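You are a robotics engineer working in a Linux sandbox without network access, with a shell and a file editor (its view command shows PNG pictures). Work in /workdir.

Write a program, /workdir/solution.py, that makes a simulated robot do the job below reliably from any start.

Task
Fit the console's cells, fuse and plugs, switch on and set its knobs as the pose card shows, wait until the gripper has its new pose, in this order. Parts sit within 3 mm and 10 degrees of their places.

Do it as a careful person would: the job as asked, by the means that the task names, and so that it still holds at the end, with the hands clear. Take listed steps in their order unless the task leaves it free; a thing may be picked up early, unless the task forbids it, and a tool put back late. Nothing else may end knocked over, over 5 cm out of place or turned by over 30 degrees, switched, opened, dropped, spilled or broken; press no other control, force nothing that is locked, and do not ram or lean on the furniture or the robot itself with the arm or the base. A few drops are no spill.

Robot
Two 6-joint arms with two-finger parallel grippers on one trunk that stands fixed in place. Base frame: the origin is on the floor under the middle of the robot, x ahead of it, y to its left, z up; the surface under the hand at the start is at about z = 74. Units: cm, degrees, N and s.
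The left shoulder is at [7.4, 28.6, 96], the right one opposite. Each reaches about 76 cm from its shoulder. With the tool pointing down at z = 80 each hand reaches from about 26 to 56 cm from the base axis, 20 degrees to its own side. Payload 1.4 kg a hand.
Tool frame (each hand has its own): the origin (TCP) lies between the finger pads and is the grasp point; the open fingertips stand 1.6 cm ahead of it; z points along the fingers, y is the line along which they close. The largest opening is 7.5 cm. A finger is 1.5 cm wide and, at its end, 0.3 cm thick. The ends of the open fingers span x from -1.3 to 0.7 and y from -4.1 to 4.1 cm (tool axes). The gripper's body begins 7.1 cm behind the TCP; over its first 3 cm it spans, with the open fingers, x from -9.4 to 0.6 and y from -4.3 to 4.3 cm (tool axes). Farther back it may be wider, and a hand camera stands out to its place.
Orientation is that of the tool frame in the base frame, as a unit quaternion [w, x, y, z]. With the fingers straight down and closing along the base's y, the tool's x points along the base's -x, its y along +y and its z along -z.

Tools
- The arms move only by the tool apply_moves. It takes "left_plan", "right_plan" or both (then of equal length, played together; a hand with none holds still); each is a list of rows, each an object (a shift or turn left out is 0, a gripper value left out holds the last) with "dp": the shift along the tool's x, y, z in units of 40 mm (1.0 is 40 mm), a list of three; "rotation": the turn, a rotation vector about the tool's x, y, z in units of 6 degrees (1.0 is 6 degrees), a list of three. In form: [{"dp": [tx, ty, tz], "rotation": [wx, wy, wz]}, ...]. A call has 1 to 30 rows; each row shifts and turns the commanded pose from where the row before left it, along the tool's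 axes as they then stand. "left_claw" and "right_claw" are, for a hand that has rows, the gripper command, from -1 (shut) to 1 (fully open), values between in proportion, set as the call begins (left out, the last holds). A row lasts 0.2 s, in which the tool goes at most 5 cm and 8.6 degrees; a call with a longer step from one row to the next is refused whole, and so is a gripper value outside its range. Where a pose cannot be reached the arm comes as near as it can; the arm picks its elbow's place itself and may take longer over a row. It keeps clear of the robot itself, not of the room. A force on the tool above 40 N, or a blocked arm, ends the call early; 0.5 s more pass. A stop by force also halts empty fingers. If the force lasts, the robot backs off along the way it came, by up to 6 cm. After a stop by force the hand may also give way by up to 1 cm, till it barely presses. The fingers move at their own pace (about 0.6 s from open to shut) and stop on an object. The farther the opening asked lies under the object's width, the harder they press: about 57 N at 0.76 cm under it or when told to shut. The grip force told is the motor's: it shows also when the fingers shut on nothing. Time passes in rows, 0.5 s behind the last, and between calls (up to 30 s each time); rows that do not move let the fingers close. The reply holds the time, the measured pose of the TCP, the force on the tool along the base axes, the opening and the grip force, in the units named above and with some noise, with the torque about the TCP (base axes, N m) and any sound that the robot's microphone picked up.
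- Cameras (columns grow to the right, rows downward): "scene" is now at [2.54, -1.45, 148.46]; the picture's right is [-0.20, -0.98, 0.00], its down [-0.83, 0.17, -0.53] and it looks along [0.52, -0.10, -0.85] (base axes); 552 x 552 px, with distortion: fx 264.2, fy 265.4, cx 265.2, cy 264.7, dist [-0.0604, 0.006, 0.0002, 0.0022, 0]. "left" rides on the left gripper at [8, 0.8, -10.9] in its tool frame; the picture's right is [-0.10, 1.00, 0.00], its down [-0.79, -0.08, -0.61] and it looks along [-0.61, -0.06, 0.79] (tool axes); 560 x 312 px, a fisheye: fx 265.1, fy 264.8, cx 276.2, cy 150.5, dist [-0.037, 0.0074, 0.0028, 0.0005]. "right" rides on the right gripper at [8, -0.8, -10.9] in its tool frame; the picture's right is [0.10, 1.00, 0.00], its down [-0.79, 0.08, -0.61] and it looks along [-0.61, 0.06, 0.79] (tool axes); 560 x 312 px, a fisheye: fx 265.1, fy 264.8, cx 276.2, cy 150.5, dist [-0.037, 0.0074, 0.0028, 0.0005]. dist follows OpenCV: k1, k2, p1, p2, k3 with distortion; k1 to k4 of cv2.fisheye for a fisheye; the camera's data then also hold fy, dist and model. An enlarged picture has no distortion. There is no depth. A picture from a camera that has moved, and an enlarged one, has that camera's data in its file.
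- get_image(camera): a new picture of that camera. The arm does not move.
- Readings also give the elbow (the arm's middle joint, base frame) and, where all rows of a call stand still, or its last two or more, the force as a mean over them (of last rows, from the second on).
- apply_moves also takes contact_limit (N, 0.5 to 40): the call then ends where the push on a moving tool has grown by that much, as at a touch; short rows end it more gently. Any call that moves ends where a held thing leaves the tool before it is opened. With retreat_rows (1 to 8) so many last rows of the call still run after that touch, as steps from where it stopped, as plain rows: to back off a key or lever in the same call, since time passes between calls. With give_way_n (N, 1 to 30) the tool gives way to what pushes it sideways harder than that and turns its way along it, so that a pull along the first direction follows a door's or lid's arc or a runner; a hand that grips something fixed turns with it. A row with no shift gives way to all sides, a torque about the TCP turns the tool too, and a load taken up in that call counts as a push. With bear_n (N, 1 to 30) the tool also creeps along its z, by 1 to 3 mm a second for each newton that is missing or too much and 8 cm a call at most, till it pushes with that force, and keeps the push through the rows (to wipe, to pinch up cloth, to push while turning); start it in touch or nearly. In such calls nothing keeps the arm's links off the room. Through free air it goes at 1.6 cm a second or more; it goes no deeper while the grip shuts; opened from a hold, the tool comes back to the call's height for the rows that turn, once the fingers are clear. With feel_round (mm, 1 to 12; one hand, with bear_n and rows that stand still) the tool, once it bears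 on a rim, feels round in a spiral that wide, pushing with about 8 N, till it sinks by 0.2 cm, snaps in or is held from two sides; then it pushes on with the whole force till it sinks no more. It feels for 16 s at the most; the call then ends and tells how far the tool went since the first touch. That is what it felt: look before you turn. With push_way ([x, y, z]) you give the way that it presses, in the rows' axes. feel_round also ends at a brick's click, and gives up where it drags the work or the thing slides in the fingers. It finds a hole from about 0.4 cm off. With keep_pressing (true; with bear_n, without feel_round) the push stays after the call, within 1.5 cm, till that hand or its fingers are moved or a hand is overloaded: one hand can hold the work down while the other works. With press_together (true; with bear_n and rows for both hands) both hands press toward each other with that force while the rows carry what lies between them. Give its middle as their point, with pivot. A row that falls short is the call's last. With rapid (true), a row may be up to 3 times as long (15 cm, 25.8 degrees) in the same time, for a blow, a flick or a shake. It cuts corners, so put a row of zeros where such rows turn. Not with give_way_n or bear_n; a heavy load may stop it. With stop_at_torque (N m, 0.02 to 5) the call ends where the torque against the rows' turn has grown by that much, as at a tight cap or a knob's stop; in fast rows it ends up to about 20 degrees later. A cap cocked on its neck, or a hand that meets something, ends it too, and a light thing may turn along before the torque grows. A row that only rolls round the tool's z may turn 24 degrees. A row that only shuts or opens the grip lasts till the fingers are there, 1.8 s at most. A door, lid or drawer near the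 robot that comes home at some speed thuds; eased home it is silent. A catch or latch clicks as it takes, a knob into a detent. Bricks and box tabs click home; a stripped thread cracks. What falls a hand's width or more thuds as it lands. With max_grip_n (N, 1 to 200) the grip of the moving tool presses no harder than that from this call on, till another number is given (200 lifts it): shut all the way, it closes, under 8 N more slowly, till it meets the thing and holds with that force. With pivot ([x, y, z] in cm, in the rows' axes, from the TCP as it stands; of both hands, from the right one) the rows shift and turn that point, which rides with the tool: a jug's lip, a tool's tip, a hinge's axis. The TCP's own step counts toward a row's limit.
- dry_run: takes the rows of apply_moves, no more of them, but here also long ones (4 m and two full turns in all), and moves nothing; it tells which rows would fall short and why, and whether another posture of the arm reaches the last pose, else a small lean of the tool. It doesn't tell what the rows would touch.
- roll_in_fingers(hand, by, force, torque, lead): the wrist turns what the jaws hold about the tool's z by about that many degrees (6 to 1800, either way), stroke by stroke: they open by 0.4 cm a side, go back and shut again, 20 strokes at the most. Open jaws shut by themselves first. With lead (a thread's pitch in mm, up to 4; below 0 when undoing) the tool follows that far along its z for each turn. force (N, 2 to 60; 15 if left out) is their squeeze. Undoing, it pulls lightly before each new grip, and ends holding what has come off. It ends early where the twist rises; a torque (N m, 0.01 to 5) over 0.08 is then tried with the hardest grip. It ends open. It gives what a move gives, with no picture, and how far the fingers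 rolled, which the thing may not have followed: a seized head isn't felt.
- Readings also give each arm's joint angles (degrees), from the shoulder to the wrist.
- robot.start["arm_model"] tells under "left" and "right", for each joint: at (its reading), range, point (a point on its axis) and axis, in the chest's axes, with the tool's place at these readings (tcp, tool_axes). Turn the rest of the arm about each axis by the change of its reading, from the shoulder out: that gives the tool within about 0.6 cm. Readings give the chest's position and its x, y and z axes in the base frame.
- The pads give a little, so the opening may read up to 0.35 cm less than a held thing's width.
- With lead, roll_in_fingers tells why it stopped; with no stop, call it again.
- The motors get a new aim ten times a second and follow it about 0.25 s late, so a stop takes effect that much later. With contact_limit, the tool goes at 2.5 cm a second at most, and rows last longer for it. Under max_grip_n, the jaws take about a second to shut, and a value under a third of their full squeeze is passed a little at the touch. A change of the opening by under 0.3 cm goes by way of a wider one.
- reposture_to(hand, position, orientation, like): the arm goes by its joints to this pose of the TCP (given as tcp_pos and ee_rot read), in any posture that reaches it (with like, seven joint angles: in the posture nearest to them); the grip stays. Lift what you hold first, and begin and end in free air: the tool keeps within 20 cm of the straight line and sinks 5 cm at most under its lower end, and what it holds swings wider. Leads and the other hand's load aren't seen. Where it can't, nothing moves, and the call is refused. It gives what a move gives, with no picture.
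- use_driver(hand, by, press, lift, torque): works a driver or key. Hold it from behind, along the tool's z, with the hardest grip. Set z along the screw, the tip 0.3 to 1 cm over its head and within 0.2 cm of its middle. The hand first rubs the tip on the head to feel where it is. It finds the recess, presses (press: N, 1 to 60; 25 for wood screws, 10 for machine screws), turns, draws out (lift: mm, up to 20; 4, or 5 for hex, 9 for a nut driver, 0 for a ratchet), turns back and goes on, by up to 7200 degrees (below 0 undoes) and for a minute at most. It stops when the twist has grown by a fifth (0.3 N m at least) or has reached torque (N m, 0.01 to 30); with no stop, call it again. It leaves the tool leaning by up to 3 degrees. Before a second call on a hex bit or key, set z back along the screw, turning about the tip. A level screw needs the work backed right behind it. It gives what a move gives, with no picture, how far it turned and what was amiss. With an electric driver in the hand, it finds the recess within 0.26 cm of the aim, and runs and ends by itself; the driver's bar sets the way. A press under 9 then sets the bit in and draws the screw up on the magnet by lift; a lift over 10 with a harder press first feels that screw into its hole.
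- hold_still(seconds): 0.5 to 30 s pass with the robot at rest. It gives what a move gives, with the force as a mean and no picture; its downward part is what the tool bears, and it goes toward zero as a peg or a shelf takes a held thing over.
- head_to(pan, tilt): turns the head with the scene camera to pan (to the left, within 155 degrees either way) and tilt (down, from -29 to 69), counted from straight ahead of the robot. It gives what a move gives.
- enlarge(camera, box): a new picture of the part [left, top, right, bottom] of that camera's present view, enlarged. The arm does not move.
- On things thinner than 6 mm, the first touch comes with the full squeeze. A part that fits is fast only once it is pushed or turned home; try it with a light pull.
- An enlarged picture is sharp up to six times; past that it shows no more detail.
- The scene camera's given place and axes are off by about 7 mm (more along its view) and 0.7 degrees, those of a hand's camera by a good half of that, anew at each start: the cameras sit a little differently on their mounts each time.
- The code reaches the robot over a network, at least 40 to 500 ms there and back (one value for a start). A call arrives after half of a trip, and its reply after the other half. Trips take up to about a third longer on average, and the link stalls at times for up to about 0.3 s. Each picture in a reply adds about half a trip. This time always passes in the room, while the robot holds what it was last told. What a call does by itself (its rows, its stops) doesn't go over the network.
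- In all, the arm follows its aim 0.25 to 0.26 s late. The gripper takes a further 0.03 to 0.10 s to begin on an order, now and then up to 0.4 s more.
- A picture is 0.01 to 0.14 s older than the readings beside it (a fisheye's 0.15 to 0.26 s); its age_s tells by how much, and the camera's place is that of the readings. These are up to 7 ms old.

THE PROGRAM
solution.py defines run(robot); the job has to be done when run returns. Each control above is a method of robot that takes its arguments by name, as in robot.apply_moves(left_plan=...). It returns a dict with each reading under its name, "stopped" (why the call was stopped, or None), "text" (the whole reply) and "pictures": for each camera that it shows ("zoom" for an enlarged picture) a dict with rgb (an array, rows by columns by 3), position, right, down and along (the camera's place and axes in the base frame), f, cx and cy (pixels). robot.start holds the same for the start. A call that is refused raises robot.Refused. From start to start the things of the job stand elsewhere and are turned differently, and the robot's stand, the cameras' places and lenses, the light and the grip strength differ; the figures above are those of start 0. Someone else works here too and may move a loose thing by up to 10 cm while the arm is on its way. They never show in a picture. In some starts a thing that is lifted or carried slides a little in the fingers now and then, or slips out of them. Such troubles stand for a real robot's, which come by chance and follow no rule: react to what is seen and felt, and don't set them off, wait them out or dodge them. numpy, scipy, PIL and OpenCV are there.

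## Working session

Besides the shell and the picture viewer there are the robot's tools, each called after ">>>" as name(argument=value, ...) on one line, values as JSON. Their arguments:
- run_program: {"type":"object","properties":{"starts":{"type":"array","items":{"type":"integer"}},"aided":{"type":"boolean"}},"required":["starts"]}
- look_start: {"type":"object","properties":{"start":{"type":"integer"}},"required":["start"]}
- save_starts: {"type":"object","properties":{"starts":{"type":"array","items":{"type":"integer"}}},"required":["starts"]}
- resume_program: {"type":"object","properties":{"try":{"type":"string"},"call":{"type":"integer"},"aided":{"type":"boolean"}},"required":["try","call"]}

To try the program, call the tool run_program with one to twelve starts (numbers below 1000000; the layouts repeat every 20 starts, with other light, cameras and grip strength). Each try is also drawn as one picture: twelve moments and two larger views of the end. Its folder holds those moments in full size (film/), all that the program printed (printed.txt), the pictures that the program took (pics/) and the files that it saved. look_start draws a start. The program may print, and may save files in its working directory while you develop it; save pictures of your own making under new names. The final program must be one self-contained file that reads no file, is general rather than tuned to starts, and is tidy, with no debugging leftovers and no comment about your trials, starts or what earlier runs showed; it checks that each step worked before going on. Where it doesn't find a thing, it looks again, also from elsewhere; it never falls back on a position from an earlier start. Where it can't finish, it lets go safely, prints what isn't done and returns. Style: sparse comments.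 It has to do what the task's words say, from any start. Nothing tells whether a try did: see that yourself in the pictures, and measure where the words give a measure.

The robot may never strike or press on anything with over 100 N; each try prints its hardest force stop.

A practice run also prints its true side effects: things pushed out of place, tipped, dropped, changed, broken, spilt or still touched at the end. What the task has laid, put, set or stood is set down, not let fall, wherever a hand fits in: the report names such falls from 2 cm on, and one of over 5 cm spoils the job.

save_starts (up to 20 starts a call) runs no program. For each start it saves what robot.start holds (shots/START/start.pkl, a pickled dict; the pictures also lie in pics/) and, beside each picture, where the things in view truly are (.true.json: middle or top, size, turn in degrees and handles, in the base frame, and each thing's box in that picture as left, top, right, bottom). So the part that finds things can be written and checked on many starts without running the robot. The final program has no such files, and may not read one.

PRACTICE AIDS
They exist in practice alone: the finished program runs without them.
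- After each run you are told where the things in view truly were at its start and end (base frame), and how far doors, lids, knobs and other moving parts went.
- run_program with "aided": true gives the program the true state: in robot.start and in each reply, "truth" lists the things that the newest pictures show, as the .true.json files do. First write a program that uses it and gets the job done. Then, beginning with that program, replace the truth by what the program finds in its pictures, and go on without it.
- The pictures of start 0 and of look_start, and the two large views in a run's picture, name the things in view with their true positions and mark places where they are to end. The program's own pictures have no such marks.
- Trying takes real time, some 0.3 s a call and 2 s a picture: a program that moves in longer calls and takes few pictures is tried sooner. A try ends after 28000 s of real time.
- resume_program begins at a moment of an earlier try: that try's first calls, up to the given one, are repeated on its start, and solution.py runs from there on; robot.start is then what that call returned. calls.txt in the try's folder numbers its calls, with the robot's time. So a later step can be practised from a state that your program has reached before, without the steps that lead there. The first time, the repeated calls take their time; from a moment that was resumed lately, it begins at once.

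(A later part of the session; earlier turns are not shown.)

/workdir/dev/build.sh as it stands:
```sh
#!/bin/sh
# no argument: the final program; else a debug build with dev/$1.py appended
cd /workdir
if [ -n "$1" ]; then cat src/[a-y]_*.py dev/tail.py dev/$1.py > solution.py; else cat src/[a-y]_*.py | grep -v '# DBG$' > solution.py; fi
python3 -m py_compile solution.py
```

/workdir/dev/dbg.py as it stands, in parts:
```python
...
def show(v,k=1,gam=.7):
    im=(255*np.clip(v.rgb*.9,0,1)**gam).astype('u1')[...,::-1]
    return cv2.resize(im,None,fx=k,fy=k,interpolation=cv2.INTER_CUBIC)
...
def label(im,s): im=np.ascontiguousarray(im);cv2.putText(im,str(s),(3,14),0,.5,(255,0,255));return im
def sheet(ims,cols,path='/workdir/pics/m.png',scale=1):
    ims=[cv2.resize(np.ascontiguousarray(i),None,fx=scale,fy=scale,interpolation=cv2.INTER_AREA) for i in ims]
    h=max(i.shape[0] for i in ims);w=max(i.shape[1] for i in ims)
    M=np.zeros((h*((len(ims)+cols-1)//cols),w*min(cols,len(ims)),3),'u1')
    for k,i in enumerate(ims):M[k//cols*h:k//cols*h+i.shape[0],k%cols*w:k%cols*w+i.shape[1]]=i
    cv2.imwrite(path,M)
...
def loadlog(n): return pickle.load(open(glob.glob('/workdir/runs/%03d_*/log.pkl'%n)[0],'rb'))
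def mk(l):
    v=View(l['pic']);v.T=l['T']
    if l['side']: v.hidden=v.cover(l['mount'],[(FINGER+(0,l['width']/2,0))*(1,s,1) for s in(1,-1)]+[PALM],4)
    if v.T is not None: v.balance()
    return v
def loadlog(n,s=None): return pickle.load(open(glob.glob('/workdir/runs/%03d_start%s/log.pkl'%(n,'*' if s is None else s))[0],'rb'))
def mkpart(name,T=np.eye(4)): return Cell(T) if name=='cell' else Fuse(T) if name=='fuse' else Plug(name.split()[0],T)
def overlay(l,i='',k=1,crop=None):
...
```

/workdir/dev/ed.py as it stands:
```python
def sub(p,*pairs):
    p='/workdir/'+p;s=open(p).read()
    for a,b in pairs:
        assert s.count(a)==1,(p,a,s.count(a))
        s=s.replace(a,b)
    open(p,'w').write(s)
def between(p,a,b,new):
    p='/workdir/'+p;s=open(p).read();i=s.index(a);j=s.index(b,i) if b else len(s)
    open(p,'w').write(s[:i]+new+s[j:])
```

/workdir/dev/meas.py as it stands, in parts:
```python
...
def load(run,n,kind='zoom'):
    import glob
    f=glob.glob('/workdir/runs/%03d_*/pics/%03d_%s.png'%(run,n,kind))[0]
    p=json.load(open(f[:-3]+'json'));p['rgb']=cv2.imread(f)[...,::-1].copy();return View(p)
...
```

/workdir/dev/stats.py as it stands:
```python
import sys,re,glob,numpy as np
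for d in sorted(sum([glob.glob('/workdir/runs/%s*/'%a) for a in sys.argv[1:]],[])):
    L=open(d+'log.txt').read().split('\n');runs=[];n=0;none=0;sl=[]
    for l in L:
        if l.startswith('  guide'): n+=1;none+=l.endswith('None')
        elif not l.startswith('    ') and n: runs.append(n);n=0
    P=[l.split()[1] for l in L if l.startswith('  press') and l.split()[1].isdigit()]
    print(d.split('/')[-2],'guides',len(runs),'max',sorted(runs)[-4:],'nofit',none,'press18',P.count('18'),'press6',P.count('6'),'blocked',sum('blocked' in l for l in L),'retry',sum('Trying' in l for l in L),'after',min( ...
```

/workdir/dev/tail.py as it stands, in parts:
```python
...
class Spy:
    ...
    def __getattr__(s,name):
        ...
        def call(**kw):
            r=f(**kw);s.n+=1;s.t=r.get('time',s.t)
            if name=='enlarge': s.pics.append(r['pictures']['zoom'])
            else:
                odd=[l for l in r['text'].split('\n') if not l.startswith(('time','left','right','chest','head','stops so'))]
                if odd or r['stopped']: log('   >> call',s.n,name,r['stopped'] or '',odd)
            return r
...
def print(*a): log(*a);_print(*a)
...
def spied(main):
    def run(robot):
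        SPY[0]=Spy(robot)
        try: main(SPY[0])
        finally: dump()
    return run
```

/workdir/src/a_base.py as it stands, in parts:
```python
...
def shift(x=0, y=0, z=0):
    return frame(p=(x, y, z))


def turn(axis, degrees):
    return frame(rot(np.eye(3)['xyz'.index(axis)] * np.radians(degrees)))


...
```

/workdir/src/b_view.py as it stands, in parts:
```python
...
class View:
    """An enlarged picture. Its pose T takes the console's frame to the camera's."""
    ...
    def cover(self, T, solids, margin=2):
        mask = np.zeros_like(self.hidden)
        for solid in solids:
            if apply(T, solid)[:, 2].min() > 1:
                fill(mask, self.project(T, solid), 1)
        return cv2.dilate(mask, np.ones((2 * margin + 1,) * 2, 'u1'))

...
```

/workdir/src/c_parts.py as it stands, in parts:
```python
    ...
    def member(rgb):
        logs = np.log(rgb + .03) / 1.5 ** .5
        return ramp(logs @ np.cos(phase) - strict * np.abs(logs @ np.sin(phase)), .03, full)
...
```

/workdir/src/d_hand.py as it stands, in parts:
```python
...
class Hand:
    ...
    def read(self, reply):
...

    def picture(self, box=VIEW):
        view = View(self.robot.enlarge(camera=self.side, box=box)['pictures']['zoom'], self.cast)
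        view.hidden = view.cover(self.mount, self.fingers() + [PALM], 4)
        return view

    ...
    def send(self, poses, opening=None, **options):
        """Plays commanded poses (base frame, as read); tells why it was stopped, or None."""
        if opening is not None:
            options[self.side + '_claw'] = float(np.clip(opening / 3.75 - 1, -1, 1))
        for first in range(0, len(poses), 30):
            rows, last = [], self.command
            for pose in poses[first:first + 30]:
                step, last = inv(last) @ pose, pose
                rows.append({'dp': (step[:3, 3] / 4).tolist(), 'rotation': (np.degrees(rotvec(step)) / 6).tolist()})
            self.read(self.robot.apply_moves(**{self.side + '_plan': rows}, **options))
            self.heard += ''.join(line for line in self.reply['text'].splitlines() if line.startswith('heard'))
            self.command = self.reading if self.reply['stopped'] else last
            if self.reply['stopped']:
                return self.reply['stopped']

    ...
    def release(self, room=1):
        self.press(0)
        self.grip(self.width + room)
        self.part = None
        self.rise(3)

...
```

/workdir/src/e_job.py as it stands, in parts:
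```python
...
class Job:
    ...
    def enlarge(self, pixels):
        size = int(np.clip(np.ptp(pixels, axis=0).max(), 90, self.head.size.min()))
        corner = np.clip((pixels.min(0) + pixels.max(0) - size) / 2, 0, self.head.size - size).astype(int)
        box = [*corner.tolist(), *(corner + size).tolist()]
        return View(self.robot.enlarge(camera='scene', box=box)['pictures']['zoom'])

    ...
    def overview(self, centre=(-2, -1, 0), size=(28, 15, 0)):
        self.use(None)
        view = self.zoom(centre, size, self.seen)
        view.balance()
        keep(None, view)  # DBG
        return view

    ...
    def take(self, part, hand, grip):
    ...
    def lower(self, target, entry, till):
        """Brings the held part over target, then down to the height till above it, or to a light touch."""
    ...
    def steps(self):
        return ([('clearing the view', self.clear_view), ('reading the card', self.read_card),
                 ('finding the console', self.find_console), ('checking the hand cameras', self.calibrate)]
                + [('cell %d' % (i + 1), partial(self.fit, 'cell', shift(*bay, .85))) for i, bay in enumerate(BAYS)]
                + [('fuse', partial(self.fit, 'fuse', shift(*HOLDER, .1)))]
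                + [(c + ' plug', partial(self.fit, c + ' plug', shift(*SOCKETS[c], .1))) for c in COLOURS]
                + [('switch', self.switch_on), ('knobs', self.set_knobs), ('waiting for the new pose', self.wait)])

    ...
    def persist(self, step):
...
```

```bash
cd /workdir; mkdir -p keep/src_v4 && cp src/*.py keep/src_v4/; python3 dev/stats.py 021; sed -n 9,22p runs/021_start29/log.txt | cut -c1-150; for s in 29 32 33 34 35 36 37 38 39 40 41 42; do echo $s $(grep -c "== take" runs/021_start$s/log.txt) $(grep "^wait" runs/021_start$s/log.txt | tr '\n' ';'); done; grep -h "go failed\|nofit" runs/021*/log.txt | sort | uniq -c
```

```text
021_start29 guides 28 max [5, 5, 6, 7] nofit 0 press18 2 press6 9 blocked 3 retry 0 after 9
021_start32 guides 28 max [5, 5, 6, 8] nofit 0 press18 1 press6 9 blocked 1 retry 0 after 9
021_start33 guides 28 max [5, 5, 5, 5] nofit 0 press18 1 press6 9 blocked 3 retry 0 after 9
021_start34 guides 29 max [5, 5, 6, 6] nofit 0 press18 3 press6 10 blocked 4 retry 0 after 9
021_start35 guides 28 max [5, 5, 5, 8] nofit 0 press18 1 press6 9 blocked 3 retry 0 after 9
021_start36 guides 28 max [5, 6, 6, 6] nofit 0 press18 1 press6 9 blocked 1 retry 0 after 9
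021_start37 guides 28 max [4, 5, 5, 5] nofit 0 press18 0 press6 9 blocked 2 retry 0 after 9
021_start38 guides 28 max [5, 5, 5, 6] nofit 0 press18 1 press6 9 blocked 2 retry 0 after 9
021_start39 guides 28 max [5, 5, 6, 7] nofit 0 press18 0 press6 9 blocked 0 retry 0 after 9
021_start40 guides 29 max [6, 6, 7, 7] nofit 0 press18 3 press6 10 blocked 4 retry 0 after 9
021_start41 guides 30 max [5, 5, 5, 5] nofit 0 press18 3 press6 11 blocked 3 retry 0 after 9
021_start42 guides 28 max [5, 6, 6, 6] nofit 0 press18 1 press6 9 blocked 3 retry 0 after 9
cell [21.5   7.57 -2.3 ] -0.2 0.92
cell [21.49 -1.43 -2.3 ] -0.1 0.89
cell [21.44  3.06 -2.3 ] -180.0 0.88
cell [21.5  -5.93 -2.3 ] -0.0 0.88
calibrate [ 0.11  0.19 -0.49] [ 0.13 -0.05 -0.18] 0.9932432432432432
calibrate [-0.16  0.05 -0.15] [-0.19 -0.01  0.11] 0.9716312056737588
== take cell right lean 6
    recheck cell 124 136 104 136 [-0.01  0.02 -0.    0.   -0.   -0.63]
  guide [-0.13 -0.04 -2.49] [ 0.08 -0.17  0.15] 1
    nudge [ 0.16  2.71  0.67 -3.24  0.    0.  ] err [ 0.1   0.32  0.05  0.05 -0.06 -0.21] F [ 0.07 -0.64  0.5 ]
    recheck cell 110 135 101 135 [-0.01  0.03  0.   -0.    0.   -0.94]
  guide [-0.19 -0.03 -0.88] [ 0.18  0.42 -0.03] 1
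    nudge [ 0.18  0.    1.44 -2.85  0.    0.  ] err [ 0.05 -0.   -0.07  0.1   0.16  0.11] F [-0.62  1.63  0.2 ]
    recheck cell 108 134 103 133 [-0.01  0.03  0.    0.   -0.   -1.01]
29 10 wait 0 4427;wait 0 4430;wait 0 4443;
32 10 wait 0 4859;wait 0 4847;wait 0 4854;
33 10 wait 0 4835;wait 0 4820;wait 0 4836;
34 10 wait 0 4899;wait 0 4889;wait 0 4884;
35 10 wait 6 4678;wait 0 4674;wait 0 4695;
36 10 wait 0 4738;wait 0 4733;wait 0 4743;
37 10 wait 0 4836;wait 0 4833;wait 0 4832;
38 10 wait 0 4810;wait 0 4820;wait 0 4808;
39 10 wait 0 4777;wait 0 4780;wait 0 4782;
40 10 wait 0 4449;wait 0 4442;wait 0 4449;
41 10 wait 0 4873;wait 0 4873;wait 0 4874;
42 10 wait 13 4790;wait 0 4786;wait 0 4795;wait 0 4797;
     68     nofit
```

```bash
cd /workdir; cat > /tmp/a.py <<'E'
exec(open('/workdir/dev/dbg.py').read())
ims=[]
for s in (33,36):
    L=loadlog(21,s)
    S=[i for i,l in enumerate(L) if l['side'] is None]
    print(s,[(i,L[i]['tag'],L[i]['n']) for i in S])
    for i in (S[2],S[-2],S[-1]): ims.append(label(show(mk(L[i])),'%d %d'%(s,L[i]['n'])))
sheet(ims,3)
E
python3 /tmp/a.py
```

```text
33 [(0, '', 5), (1, '', 9), (184, 'after', 415), (193, 'switch', 435), (238, 'knob blue', 555), (239, 'knob blue', 556), (240, 'knob blue', 558), (241, 'knob blue', 560), (242, 'knob blue', 562)]
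36 [(0, '', 5), (1, '', 9), (186, 'after', 419), (195, 'switch', 439), (239, 'knob blue', 557), (240, 'knob blue', 558), (241, 'knob blue', 560), (242, 'knob blue', 562), (243, 'knob blue', 564)]
```

View /workdir/pics/m.png

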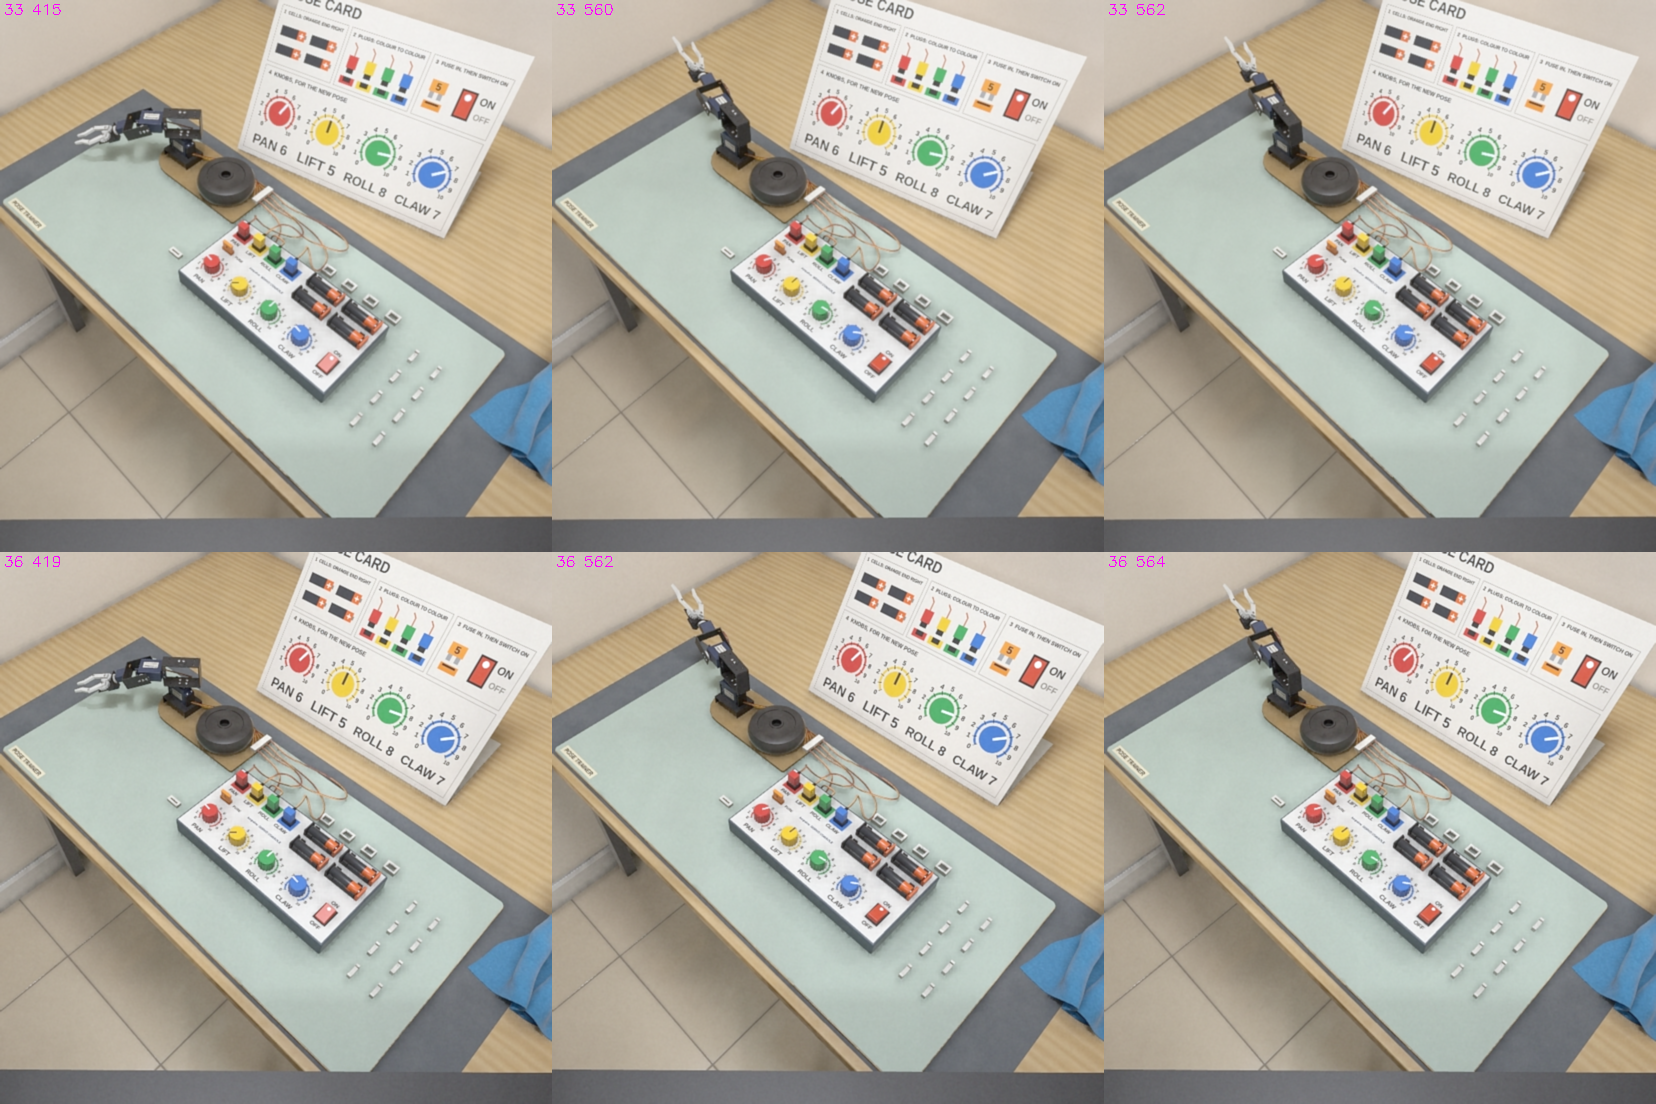

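```bash
cd /workdir; cat > /tmp/b.py <<'E'
import re,glob,sys
for d in sorted(sum([glob.glob('/workdir/runs/%s_*/'%a) for a in sys.argv[1:]],[])):
    L=open(d+'log.txt').read().split('\n');blocks=[];
    for l in L:
        if l.startswith('== '): blocks.append([l])
        elif blocks: blocks[-1].append(l)
    for b in blocks:
        if sum(l.startswith('  press 6') for l in b)>1 and 'start29' not in d:
            print(d.split('/')[-2],b[0])
            for l in b:
                if l.startswith(('held','  down','  press','   >>')): print('   ',l[:130])
E
python3 /tmp/b.py 021
```

```text
021_start34 == take green plug right lean 27
    held off [-0.   -0.17  0.19 -0.4   0.43  0.48] width 1.08
      down [ 0.06 -0.05 -1.21 -0.3  -0.64 -0.25] [-3.38  1.86 -0.2 ]
      down [-0.08  0.01 -0.81 -0.12 -0.49 -0.29] [-0.84  0.85  0.1 ]
      down [ 0.1  -0.07 -0.65 -0.35 -0.97 -0.25] [-1.62  1.07 -0.5 ]
      down [ 0.08 -0.04 -0.51 -0.16 -0.65 -0.27] [ 2.68 -1.15  1.  ]
      press 6 [ 0.02  0.06 -0.44 -0.01 -0.42 -0.41] [ 0.25 -0.34  5.83]
      press 12 [-0.07  0.06  0.07  0.06 -0.1  -0.38] [-0.07 -0.27 11.13]
      press 18 [-0.04  0.06  0.23  0.24  0.02 -0.49] [-0.31 -0.29 17.88]
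       >> call 376 apply_moves  ['heard: pop']
      down [-0.12  0.02 -1.04 -0.09 -0.08 -0.25] [0.57 0.42 0.4 ]
      down [ 0.09  0.04 -0.65 -0.21 -0.76 -0.36] [-1.34  0.22  0.8 ]
      down [ 0.17  0.05 -0.5  -0.08 -1.07 -0.5 ] [-0.86 -1.13  2.2 ]
      press 6 [ 0.12  0.08 -0.43  0.01 -0.98 -0.68] [ 0.27 -0.44  6.36]
       >> call 392 apply_moves  ['heard: snap']
      press 12 [ 0.    0.05  0.15  0.11 -0.42 -0.67] [-0.07  0.09 11.2 ]
021_start40 == take blue plug right lean 24
    held off [ 0.1  -0.04 -0.02  0.21 -0.35 -0.01] width 1.06
      down [-0.13  0.05 -1.09  0.04  0.19 -0.23] [ 2.19 -1.62 -0.8 ]
      down [ 0.25 -0.11 -0.94 -0.25 -0.57 -0.24] [-0.92  1.06  2.1 ]
      down [ 0.21 -0.09 -0.82 -0.19 -0.56 -0.26] [0.28 0.14 3.8 ]
      press 6 [ 0.22 -0.12 -0.79 -0.42 -0.58 -0.25] [ 1.63 -0.75  7.56]
      down [ 0.17 -0.1  -1.6  -0.3  -0.62 -0.06] [-0.35 -0.21 -0.2 ]
      down [ 0.01 -0.03 -1.21 -0.25 -0.47 -0.06] [-2.76 -0.22  1.3 ]
      down [ 0.07 -0.08 -0.92 -0.44 -0.74 -0.06] [-3.04  1.48 -0.2 ]
      down [-0.04 -0.04 -0.67 -0.52 -0.58 -0.04] [-2.12  1.41  0.8 ]
      down [-0.05  0.02 -0.64 -0.34 -0.49 -0.08] [ 2.76 -0.63  2.5 ]
      press 6 [-0.09 -0.01 -0.64 -0.47 -0.22  0.01] [ 0.35 -0.24  7.46]
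      press 12 [-0.15 -0.   -0.56 -0.44 -0.11  0.04] [ 0.97 -0.37 11.71]
       >> call 473 apply_moves  ['heard: snap']
      press 18 [-0.21  0.02 -0.01 -0.4   0.33  0.04] [ 2.   -1.17 17.93]
021_start41 == take fuse left lean 36
    held off [-0.01 -0.02  0.07  0.06  0.08 -0.12] width 1.84
      down [ 0.06 -0.07 -0.87 -0.34 -0.12 -0.04] [ 0.35  0.07 -0.3 ]
      down [ 0.12 -0.23 -0.53 -1.01 -0.35 -0.05] [0.79 1.62 2.4 ]
      down [ 0.13 -0.31 -0.52 -1.29 -0.46 -0.05] [-0.55  2.41  0.  ]
      down [ 0.17 -0.36 -0.33 -1.55 -0.54 -0.06] [-1.17  3.76 -0.7 ]
      press 6 [ 0.1  -0.33  0.08 -1.46 -0.47  0.02] [-0.12  1.19  5.59]
      press 12 [ 0.09 -0.32  0.16 -1.44 -0.43 -0.01] [ 0.3   0.06 13.46]
       >> call 244 apply_moves stopped in row 7 (left hand): the arm was blocked; the commanded pose is now the measured one ['stopped
      press 18 [ 0.17 -0.74  0.03 -2.83 -0.74  0.11] [-0.12 -0.31 19.06]
      down [ 0.03  0.02 -0.78 -0.1  -0.1  -0.1 ] [ 0.55 -1.56  1.5 ]
      down [ 0.02  0.06 -0.56 -0.03 -0.06 -0.13] [-0.64 -0.21  1.8 ]
      down [ 0.02  0.07 -0.41 -0.4  -0.19 -0.1 ] [-0.28  0.43  4.7 ]
      press 6 [ 0.04  0.07 -0.38 -0.29 -0.13 -0.15] [ 0.84 -1.63  6.25]
       >> call 266 apply_moves  ['heard: snap']
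      press 12 [ 0.01  0.13  0.12  0.06 -0.04 -0.16] [ 0.34 -0.55 11.53]
021_start41 == take blue plug right lean 24
    held off [-0.01  0.01 -0.09 -0.18 -0.04  0.09] width 1.08
      down [-0.05  0.07 -1.05  0.03 -0.23 -0.05] [ 1.97 -1.43  0.6 ]
      down [ 0.2  -0.07 -0.91 -0.25 -0.91  0.04] [-2.18  1.22 -0.4 ]
      down [ 0.14 -0.04 -0.78 -0.18 -0.74 -0.02] [-0.92 -0.35  0.6 ]
      down [ 0.15  0.03 -0.68 -0.04 -0.88 -0.  ] [-0.92  0.36  1.2 ]
      down [ 0.15  0.02 -0.58 -0.11 -1.04  0.04] [-1.19  1.35  3.3 ]
      press 6 [ 0.12  0.02 -0.5  -0.07 -1.06  0.04] [-0.34  0.2   7.52]
      press 12 [-0.01  0.02 -0.22 -0.07 -0.75  0.1 ] [ 0.75 -0.2  12.38]
      press 18 [-0.04  0.02  0.1  -0.22 -0.64  0.17] [ 0.64 -0.41 19.88]
       >> call 441 apply_moves  ['heard: pop']
      down [-0.17  0.04 -1.04 -0.08 -0.    0.1 ] [-1.41  0.29  1.3 ]
      down [ 0.04  0.03 -0.65 -0.21 -0.71  0.07] [-1.97  1.01  1.9 ]
      down [ 0.07  0.02 -0.53 -0.26 -0.86  0.14] [-0.7   0.71  4.1 ]
      press 6 [ 0.05  0.04 -0.46 -0.22 -0.85  0.16] [ 1.4  -0.92  7.38]
       >> call 455 apply_moves  ['heard: snap']
      press 12 [-0.01  0.02  0.07 -0.25 -0.86  0.16] [-0.28  0.33 10.19]
```

```bash
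cd /workdir; cat > dev/shiftscan.py <<'E'
# picture shift of the held part between its first in-hand view and the later ones
exec(open('/workdir/dev/dbg.py').read())
def log(*a): pass
def scan(path):
    L=pickle.load(open(path,'rb'));out=[];n=0
    for k,l in enumerate(L[:-1]):
        if l['tag']!='grasp' or not L[k+1]['part']: continue
        p=mkpart(L[k+1]['part']);v=mk(l);T=l['mount']@L[k+1]['held']
        m=v.cover(T,[p.coloured],14).astype('f4');ys,xs=np.nonzero(m)
        def prof(l):
            v=mk(l);a=p.member(v.rgb)*m;c=int(xs.mean());a=a[:,c-8:c+8].mean(1)
            r=np.flatnonzero(a>.5)
            return (r[0],r[-1]) if len(r) else (0,0)
        j=k;P=[]
        while j<len(L) and (j==k or L[j]['part']) and L[j]['tag'] in('grasp','lifted','over'):
            P.append(prof(L[j]));j+=1
        P=np.array(P);d=P-P[0];n+=1
        both=np.where(np.sign(d[:,0])==np.sign(d[:,1]),np.abs(d).min(1),0)
        if both.max()>=3: out.append('%s k%d %s %s'%(path.split('/')[-2],k,p.name,P.tolist()))
    return n,out
from multiprocessing import Pool
with Pool(2) as pool:
    R=pool.map(scan,sorted(sum([glob.glob('/workdir/runs/%s_*/log.pkl'%a) for a in sys.argv[1:]],[])))
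print(sum(n for n,_ in R),'lifts');print('\n'.join(sum((o for _,o in R),[])))
E
time python3 dev/shiftscan.py 018 019 020 021
```

```text
333 lifts
018_start14 k104 fuse [[296, 340], [300, 358], [298, 341], [296, 343], [298, 344], [296, 358], [284, 358], [284, 358], [284, 358], [284, 358], [284, 358], [284, 358], [284, 358]]
018_start15 k93 fuse [[304, 353], [310, 370], [298, 352], [305, 369], [296, 365], [307, 366], [296, 355], [310, 359], [296, 370], [296, 362], [309, 368]]
018_start16 k143 fuse [[301, 353], [308, 368], [296, 366], [300, 366], [291, 365]]
018_start17 k103 fuse [[309, 360], [317, 375], [311, 360], [310, 362], [300, 375], [301, 375], [306, 375]]
018_start18 k110 fuse [[282, 331], [286, 347], [273, 332], [285, 341], [286, 343]]
018_start19 k95 fuse [[290, 336], [295, 353], [280, 338], [293, 353], [292, 353], [292, 353], [291, 348]]
019_start20 k103 fuse [[292, 344], [298, 343], [287, 345], [285, 355], [294, 359], [282, 359], [282, 358], [282, 347], [297, 356]]
019_start22 k95 fuse [[286, 337], [293, 353], [277, 337], [291, 353], [276, 345], [276, 349]]
019_start23 k91 fuse [[267, 317], [273, 317], [257, 331], [273, 317], [257, 327], [260, 333], [268, 332], [272, 319], [256, 333], [256, 325], [270, 326], [256, 322], [271, 333]]
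019_start24 k93 fuse [[290, 344], [298, 342], [285, 355], [287, 351], [297, 355], [294, 358], [281, 346], [281, 346], [283, 358], [288, 355], [297, 353]]
019_start25 k97 fuse [[303, 351], [309, 367], [295, 353], [292, 361], [307, 362], [292, 364], [304, 365], [292, 367], [292, 362], [292, 367], [303, 365], [292, 367], [293, 359], [292, 367], [293, 365], [292, 367], [294, 364], [292, 367], [296, 366], [292, 351], [309, 367], [309, 351], [309, 351], [309, 351], [309, 351]]
019_start26 k100 fuse [[300, 348], [304, 364], [291, 350], [293, 364], [302, 364], [302, 364], [289, 364], [289, 360], [291, 364], [289, 361], [297, 354]]
019_start27 k99 fuse [[277, 325], [281, 324], [265, 324], [278, 340], [265, 327], [280, 337]]
020_start21 k97 fuse [[305, 351], [306, 354], [291, 348], [291, 348], [303, 348], [305, 349], [291, 349], [306, 349]]
020_start23 k93 fuse [[276, 329], [284, 343], [270, 329], [282, 328], [267, 338], [278, 343]]
020_start24 k94 fuse [[299, 355], [311, 366], [299, 352], [300, 352], [287, 365], [287, 365]]
020_start25 k97 fuse [[302, 350], [308, 366], [299, 350], [301, 350], [305, 358], [297, 362], [297, 363]]
020_start28 k49 cell [[268, 333], [269, 322], [268, 322], [230, 322], [230, 322], [230, 322]]
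020_start28 k97 fuse [[288, 336], [293, 353], [286, 336], [293, 353], [276, 353], [283, 353], [283, 353]]
020_start30 k94 fuse [[303, 352], [308, 364], [291, 351], [292, 351], [306, 351], [295, 350]]
020_start31 k94 fuse [[269, 323], [276, 339], [259, 323], [274, 338], [269, 331], [264, 338]]
021_start29 k13 cell [[282, 343], [283, 332], [282, 332], [240, 332], [242, 332], [241, 332], [240, 332], [240, 332]]
021_start29 k32 cell [[281, 342], [281, 330], [281, 330], [239, 330], [240, 330], [240, 330], [239, 330]]
021_start29 k97 fuse [[298, 344], [302, 363], [296, 347], [300, 347], [299, 350], [286, 350]]
021_start32 k101 fuse [[282, 329], [287, 346], [270, 328], [284, 327], [271, 327], [270, 327]]
021_start33 k97 fuse [[299, 344], [304, 357], [286, 343], [293, 343], [301, 352], [286, 354]]
021_start34 k94 fuse [[291, 340], [299, 355], [281, 340], [288, 340], [281, 349], [295, 345], [281, 348]]
021_start35 k94 fuse [[297, 345], [303, 361], [294, 345], [299, 345], [300, 345], [290, 349]]
021_start36 k99 fuse [[304, 352], [310, 368], [296, 352], [305, 358], [307, 367], [292, 368]]
021_start36 k116 red plug [[315, 351], [271, 352], [271, 343], [271, 343], [271, 343], [271, 343], [271, 343], [271, 343]]
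021_start37 k92 fuse [[298, 351], [305, 366], [305, 348], [293, 348], [303, 348], [304, 348], [288, 348]]
021_start38 k93 fuse [[303, 348], [306, 360], [287, 348], [303, 348], [304, 348], [290, 356], [291, 355]]
021_start39 k92 fuse [[285, 339], [292, 355], [292, 339], [293, 352], [276, 355], [281, 355]]
021_start40 k14 cell [[283, 332], [279, 327], [258, 327], [243, 327], [247, 327], [243, 327], [243, 327], [243, 327]]
021_start40 k86 cell [[273, 324], [269, 321], [270, 321], [236, 321], [236, 321], [236, 321], [236, 321]]
021_start40 k104 fuse [[297, 348], [304, 363], [286, 347], [301, 351], [301, 360], [293, 363]]
021_start41 k95 fuse [[285, 332], [290, 348], [275, 330], [285, 330], [287, 330], [272, 336]]
021_start42 k100 fuse [[287, 337], [295, 353], [284, 337], [294, 342], [284, 347], [282, 353]]
real	1m50.361s
user	2m24.935s
sys	0m21.612s
```

```bash
cd /workdir; cat > /tmp/e.py <<'E'
exec(open('/workdir/dev/ed.py').read())
sub('src/d_hand.py',
('''    def picture(self, box=VIEW):
        view = View(self.robot.enlarge(camera=self.side, box=box)['pictures']['zoom'], self.cast)
''','''    def listen(self, reply):
        self.heard += ''.join(line for line in reply['text'].splitlines() if line.startswith('heard'))
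        return reply

    def picture(self):
        view = View(self.listen(self.robot.enlarge(camera=self.side, box=self.VIEW))['pictures']['zoom'], self.cast)
'''),
('''            self.read(self.robot.apply_moves(**{self.side + '_plan': rows}, **options))
            self.heard += ''.join(line for line in self.reply['text'].splitlines() if line.startswith('heard'))
''','''            self.read(self.listen(self.robot.apply_moves(**{self.side + '_plan': rows}, **options)))
'''))
sub('dev/tail.py',('''            if name=='enlarge': s.pics.append(r['pictures']['zoom'])
''','''            if name=='enlarge':
                s.pics.append(r['pictures']['zoom'])
                if 'heard' in r['text'] or s.n<6: log('   >> enlarge',s.n,repr(r['text']))
'''))
E
python3 /tmp/e.py; cat > dev/xa.py <<'E'
def misplace(robot):
    job=Job(robot);steps=job.steps()
    for s in steps[:4]: job.persist(s[1])
    cells=sorted((p for p in job.loose if p.name=='cell'),key=lambda p:p.T[1,3])
    A=[(3,0,0,0),(1.3,0,0,0),(-3,0,0,0),(7,4,40,-.4)]
    B=[(2.5,-8,-60,-.4),(2,0,0,0),(8.5,0,0,-.4),(-4,0,0,0)]
    plan=A if robot.start['head pan, tilt'][0]*0+robot.start['left_tcp_pos'][0]>SPLIT else B
    print('scenario',plan,robot.start['left_tcp_pos'])
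    for cell,(dx,dy,a,dz) in zip(cells,plan):
        target=shift(dx,dy,dz+.35)@cell.T@turn('z',a)
        job.take(cell,*job.plan(cell,cell.T,target))
        job.lower(target,.5,.1);job.hand.release()
    job.loose.clear()
    for s in steps[4:8]: job.persist(s[1])
    job.overview();print('cells done')
SPLIT=27.5
run=spied(misplace)
E
python3 - <<'E'
import pickle,glob
for n in range(20):
    s=pickle.load(open('/workdir/shots/%d/start.pkl'%n,'rb'));print(n,s['left_tcp_pos'][0],end='; ')
print(list(s))
E
dev/build.sh xa
```

```text
0 27.27; 1 27.39; 2 27.42; 3 27.13; 4 27.12; 5 27.45; 6 26.86; 7 27.3; 8 27.33; 9 27.39; 10 27.11; 11 27.06; 12 26.87; 13 27.21; 14 27.31; 15 27.09; 16 27.38; 17 27.36; 18 27.31; 19 27.23; ['stopped', 'text', 'time', 'left_tcp_pos', 'left_ee_rot', 'left_force', 'left_torque', 'left_grip_width', 'left_grasp_force', 'left_joint angles', 'left_elbow', 'right_tcp_pos', 'right_ee_rot', 'right_force', 'right_torque', 'right_grip_width', 'right_grasp_force', 'right_joint angles', 'right_elbow', 'chest position', 'chest axes', 'head pan, tilt', 'pictures', 'arm_model']
```

```bash
cd /workdir; sed -i 's/SPLIT=27.5/SPLIT=27.25/' dev/xa.py; dev/build.sh xa
```

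```text
(no output)
```

>>> run_program(starts=[9,10])

```text
start 9: the program ran to its end; ended at 519 s after 444 calls; force stops 0; side effects: none; picture: runs/022_start9/film.png
truly, at the start (base frame, cm): console cell middle [39.3, -26.6, 76.0], turned -135.0 degrees; console cell middle [36.1, -23.4, 76.0], turned 45.0 degrees; console cell middle [32.9, -20.2, 76.0], turned -135.0 degrees; console cell middle [29.8, -17.0, 76.0], turned -135.0 degrees; console fuse middle [60.1, 10.6, 75.9], turned -135.0 degrees; red servo plug middle [53.1, -17.3, 76.4], turned -135.0 degrees; yellow servo plug middle [47.2, -23.3, 76.4], turned -135.0 degrees; green servo plug middle [56.1, -14.4, 76.4], turned -135.0 degrees; blue servo plug middle [50.1, -20.3, 76.4], turned -135.0 degrees; trainer arm middle [77.9, 5.5, 77.9], turned 45.0 degrees; claw dial middle [41.9, -8.4, 79.4], turned to 54.0 degrees (shut 0.0, open 270.0); console switch middle [38.0, -12.1, 78.7], turned to -12.0 degrees (shut -12.0, open 12.0); roll dial middle [46.2, -4.2, 79.4], turned to 135.0 degrees (shut 0.0, open 270.0); lift dial middle [50.4, 0.1, 79.4], turned to 0.0 degrees (shut 0.0, open 270.0); blue wiping cloth middle [34.4, -46.8, 75.4], its own corners [[35.5, -63.6, 74.1], [49.1, -50.3, 74.1], [32.1, -31.7, 74.1], [20.5, -42.4, 74.1]], 45% lying open; servo console middle [49.1, -6.0, 77.3], turned -135.0 degrees
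truly, at the end (base frame, cm): console cell middle [42.9, -15.3, 79.2], turned -135.0 degrees; console cell middle [45.2, -17.6, 79.2], turned -135.0 degrees; console cell middle [47.7, -10.5, 79.2], turned -135.0 degrees; console cell middle [50.0, -12.8, 79.2], turned -135.0 degrees; console fuse middle [60.1, 10.6, 75.9], turned -135.0 degrees; red servo plug middle [53.1, -17.3, 76.4], turned -135.0 degrees; yellow servo plug middle [47.2, -23.3, 76.4], turned -135.0 degrees; green servo plug middle [56.1, -14.4, 76.4], turned -135.0 degrees; blue servo plug middle [50.1, -20.3, 76.4], turned -135.0 degrees; trainer arm middle [77.9, 5.5, 77.9], turned 45.0 degrees; blue wiping cloth middle [34.4, -46.8, 75.4], its own corners [[35.5, -63.6, 74.1], [49.1, -50.3, 74.1], [32.1, -31.7, 74.1], [20.5, -42.4, 74.1]], 45% lying open; console switch middle [38.0, -12.1, 78.7], turned to -12.0 degrees (shut -12.0, open 12.0); claw dial middle [41.9, -8.4, 79.4], turned to 54.0 degrees (shut 0.0, open 270.0); pan dial middle [54.7, 4.3, 79.4], turned to 54.0 degrees (shut 0.0, open 270.0); lift dial middle [50.4, 0.1, 79.4], turned to 0.0 degrees (shut 0.0, open 270.0); roll dial middle [46.2, -4.2, 79.4], turned to 135.0 degrees (shut 0.0, open 270.0)
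truly, parts that move: claw dial turns from 0 (shut) to 270 (open) degrees: 54 at the start, 54 to 54 on the way, 54 at the end; console switch turns from -12 (shut) to 12 (open) degrees: -12 at the start, -12 to -12 on the way, -12 at the end; roll dial turns from 0 (shut) to 270 (open) degrees: 135 at the start, 135 to 135 on the way, 135 at the end; lift dial turns from 0 (shut) to 270 (open) degrees: 0 at the start, 0 to 0 on the way, 0 at the end; pan dial turns from 0 (shut) to 270 (open) degrees: 54 at the start, 54 to 54 on the way, 54 at the end
scenario [(3, 0, 0, 0), (1.3, 0, 0, 0), (-3, 0, 0, 0), (7, 4, 40, -0.4)] [27.39, 1.71, 97.96]
cells done

start 10: the program crashed; ended at 590 s after 387 calls; force stops 0; side effects: none; picture: runs/022_start10/film.png
truly, at the start (base frame, cm): console cell middle [39.3, -26.6, 76.0], turned -135.0 degrees; console cell middle [36.1, -23.4, 76.0], turned 45.0 degrees; console cell middle [32.9, -20.2, 76.0], turned -135.0 degrees; console cell middle [29.8, -17.0, 76.0], turned -135.0 degrees; console fuse middle [60.1, 10.6, 75.9], turned -135.0 degrees; red servo plug middle [53.1, -17.3, 76.4], turned -135.0 degrees; yellow servo plug middle [47.2, -23.3, 76.4], turned -135.0 degrees; green servo plug middle [56.1, -14.4, 76.4], turned -135.0 degrees; blue servo plug middle [50.1, -20.3, 76.4], turned -135.0 degrees; trainer arm middle [77.9, 5.5, 77.9], turned 45.0 degrees; console switch middle [38.0, -12.1, 78.7], turned to -12.0 degrees (shut -12.0, open 12.0); claw dial middle [41.9, -8.4, 79.4], turned to 54.0 degrees (shut 0.0, open 270.0); roll dial middle [46.2, -4.2, 79.4], turned to 135.0 degrees (shut 0.0, open 270.0); lift dial middle [50.4, 0.1, 79.4], turned to 0.0 degrees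 (shut 0.0, open 270.0); blue wiping cloth middle [34.4, -46.8, 75.4], its own corners [[35.5, -63.6, 74.1], [49.1, -50.3, 74.1], [32.1, -31.7, 74.1], [20.5, -42.4, 74.1]], 45% lying open; servo console middle [49.1, -6.0, 77.3], turned -135.0 degrees
truly, at the end (base frame, cm): console cell middle [47.7, -10.5, 79.3], turned -135.0 degrees; console cell middle [30.0, -29.6, 75.3], turned 45.0 degrees; console cell middle [50.0, -12.8, 79.2], turned -135.0 degrees; console cell middle [22.3, -13.5, 75.6], turned 165.0 degrees; console fuse middle [60.1, 10.6, 75.9], turned -135.0 degrees; red servo plug middle [53.1, -17.3, 76.4], turned -135.0 degrees; yellow servo plug middle [47.2, -23.3, 76.4], turned -135.0 degrees; green servo plug middle [56.1, -14.4, 76.4], turned -135.0 degrees; blue servo plug middle [50.1, -20.3, 76.4], turned -135.0 degrees; trainer arm middle [77.9, 5.5, 77.9], turned 45.0 degrees; blue wiping cloth middle [34.4, -46.8, 75.4], its own corners [[35.5, -63.6, 74.1], [49.1, -50.3, 74.1], [32.1, -31.7, 74.1], [20.5, -42.4, 74.1]], 45% lying open; console switch middle [38.0, -12.1, 78.7], turned to -12.0 degrees (shut -12.0, open 12.0); claw dial middle [41.9, -8.4, 79.4], turned to 54.0 degrees (shut 0.0, open 270.0); roll dial middle [46.2, -4.2, 79.4], turned to 135.0 degrees (shut 0.0, open 270.0); servo console middle [49.1, -6.0, 77.3], turned -135.0 degrees; lift servo lead middle [60.8, -17.7, 75.4]
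truly, parts that move: console switch turns from -12 (shut) to 12 (open) degrees: -12 at the start, -12 to -12 on the way, -12 at the end; claw dial turns from 0 (shut) to 270 (open) degrees: 54 at the start, 54 to 54 on the way, 54 at the end; roll dial turns from 0 (shut) to 270 (open) degrees: 135 at the start, 135 to 135 on the way, 135 at the end; lift dial turns from 0 (shut) to 270 (open) degrees: 0 at the start, 0 to 0 on the way, 0 at the end; pan dial turns from 0 (shut) to 270 (open) degrees: 54 at the start, 54 to 54 on the way, 54 at the end
scenario [(2.5, -8, -60, -0.4), (2, 0, 0, 0), (8.5, 0, 0, -0.4), (-4, 0, 0, 0)] [27.11, 4.43, 97.96]
Trying again: the cell is not where it was
Trying again: the cell is not where it was
Trying again: the cell is not where it was
Trying again: the cell is not where it was
Trying again: the cell is not where it was
Trying again: the cell is not where it was
Trying again: the cell is not where it was
Traceback (most recent call last):
  File "solution.py", line 1378, in run
    try: main(SPY[0])
         ~~~~^^^^^^^^
  File "solution.py", line 1394, in misplace
    for s in steps[4:8]: job.persist(s[1])
                         ~~~~~~~~~~~^^^^^^
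  File "solution.py", line 1323, in persist
    return step()
  File "solution.py", line 1205, in fit
    self.lay_flat(part, seat)
    ~~~~~~~~~~~~~^^^^^^^^^^^^
  File "solution.py", line 1198, in lay_flat
    self.take(cell, way[0], spot @ way[1])
    ~~~~~~~~~^^^^^^^^^^^^^^^^^^^^^^^^^^^^^
  File "solution.py", line 1107, in take
    hand.guide(part.T, .15, watch)
    ~~~~~~~~~~^^^^^^^^^^^^^^^^^^^^
  File "solution.py", line 919, in guide
    update = watch(self.look())
  File "solution.py", line 1100, in watch
    raise Trouble('the %s is not where it was' % part.name)
<run_path>.Trouble: the cell is not where it was
```

```bash
cd /workdir; grep -n "^cell\|== take\|Trying\|enlarge" runs/022_start10/log.txt | cut -c1-200; grep -B4 "Trying" runs/022_start10/log.txt | cut -c1-140 | head -50;  grep "enlarge" runs/022_start9/log.txt | cut -c1-200; cat > /tmp/a.py <<'E'
exec(open('/workdir/dev/dbg.py').read())
L=loadlog(22,10)
S=[i for i,l in enumerate(L) if l['side'] is None]
print(S)
ims=[]
for i in S[2:]:
    if L[i+1]['side'] if i+1<len(L) else 0: ims+= [overlay(L[j],j) for j in (i,i+1,i+2)]
sheet(ims[:6]+ims[-6:],4,scale=.75)
E
python3 /tmp/a.py
```

```text
2:   >> enlarge 5 '4.55 times; it has an f, cx and cy of its own'
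10:cell [21.52 -5.93 -2.3 ] 0.1 0.78
11:cell [21.47  3.06 -2.3 ] 180.0 0.77
12:cell [21.53  7.56 -2.3 ] 0.2 0.76
13:cell [21.52 -1.44 -2.3 ] 0.1 0.76
17:== take cell right lean 0
55:== take cell right lean 0
83:== take cell right lean 0
120:== take cell right lean 0
151:cell [ 24.27 -13.7   -2.7 ] -59.9 1.0
157:cell [17.49  7.56 -2.7 ] 3.3 0.87
158:cell [23.61 -1.31 -2.7 ] 0.5 0.84
159:cell [30.38  2.91 -2.7 ] 168.8 0.79
160:== take cell right lean 0
163:Trying again: the cell is not where it was
164:cell [ 24.27 -13.71  -2.7 ] -59.8 1.0
170:cell [17.49  7.56 -2.7 ] 3.4 0.88
171:cell [23.61 -1.31 -2.7 ] 0.6 0.85
172:cell [30.38  2.93 -2.7 ] 169.5 0.77
173:== take cell right lean 0
206:== take cell right lean 6
244:== take cell right lean 0
250:Trying again: the cell is not where it was
251:cell [ 24.27 -13.71  -2.7 ] -59.9 1.0
257:cell [17.49  7.56 -2.7 ] 3.5 0.85
258:cell [30.38  2.93 -2.7 ] 169.3 0.78
259:== take cell right lean 0
314:== take cell right lean 3
350:== take cell right lean 0
356:Trying again: the cell is not where it was
357:cell [ 24.27 -13.71  -2.7 ] -59.9 1.0
363:cell [30.38  2.9  -2.7 ] 168.7 0.79
364:== take cell right lean 0
367:Trying again: the cell is not where it was
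368:cell [ 24.27 -13.71  -2.7 ] -59.9 1.0
374:cell [30.38  2.92 -2.7 ] 169.6 0.77
375:== take cell right lean 0
381:Trying again: the cell is not where it was
382:cell [ 24.27 -13.71  -2.7 ] -59.9 1.0
388:cell [30.38  2.92 -2.7 ] 169.1 0.79
389:== take cell right lean 0
393:Trying again: the cell is not where it was
394:cell [ 24.27 -13.71  -2.7 ] -59.9 1.0
400:cell [30.38  2.93 -2.7 ] 169.8 0.79
401:== take cell right lean 0
407:Trying again: the cell is not where it was
408:cell [ 24.27 -13.71  -2.7 ] -59.8 1.0
414:cell [30.38  2.91 -2.7 ] 168.7 0.79
415:== take cell right lean 0
cell [30.38  2.91 -2.7 ] 168.8 0.79
== take cell right lean 0
    nofit
    recheck cell 28 139 71 139 [ 0.05 -0.15  0.    0.    0.    0.86]
Trying again: the cell is not where it was
--
  guide [-0.03 -0.08 -2.23] [ 0.14 -0.16  0.42] 1
    nudge [ 0.22  2.74  0.75 -3.35  0.    0.  ] err [ 0.06  0.59  0.23 -0.64  0.01  0.05] F [ 0.    0.99 -0.6 ]
    nofit
    recheck cell 24 138 22 138 [ 0.   -0.   -0.   -0.   -0.    2.79]
Trying again: the cell is not where it was
--
  guide [-0.27 -0.05 -2.53] [0.04 0.06 0.51] 1
    nudge [ 0.24  3.32  0.54 -3.92  0.    0.  ] err [ 0.    0.18  0.17  0.12 -0.07 -0.11] F [-0.71  0.   -0.3 ]
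    nofit
    recheck cell 28 138 37 138 [ 0.04 -0.06 -0.   -0.   -0.    0.36]
Trying again: the cell is not where it was
--
cell [30.38  2.9  -2.7 ] 168.7 0.79
== take cell right lean 0
    nofit
    recheck cell 31 139 65 141 [ 0.03 -0.26 -0.   -0.   -0.    8.66]
Trying again: the cell is not where it was
--
  guide [-0.1  -0.15 -2.4 ] [-0.15  0.16  0.63] 1
    nudge [ 0.4   2.8   0.97 -3.9   0.    0.  ] err [ 0.13  0.43 -0.12 -0.02  0.01  0.07] F [-1.13  0.29  0.3 ]
    nofit
    recheck cell 33 138 22 138 [ 0.03 -0.05 -0.   -0.   -0.   -0.  ]
Trying again: the cell is not where it was
--
== take cell right lean 0
    nofit
    nofit
    recheck cell 34 139 65 140 [ 0.   -0.28 -0.    0.   -0.    8.36]
Trying again: the cell is not where it was
--
  guide [-0.14 -0.04 -2.45] [-0.13 -0.3   0.38] 1
    nudge [ 0.16  3.34  0.43 -3.46  0.    0.  ] err [ 0.11 -0.09  0.11  0.15  0.02 -0.19] F [-0.07  0.35  0.8 ]
    nofit
    recheck cell 45 138 32 138 [-0.01 -0.04 -0.    0.   -0.    0.34]
Trying again: the cell is not where it was
   >> enlarge 5 '3.52 times; it has an f, cx and cy of its own'
[0, 1, 65, 68, 105, 148, 151, 155, 158, 162]
```

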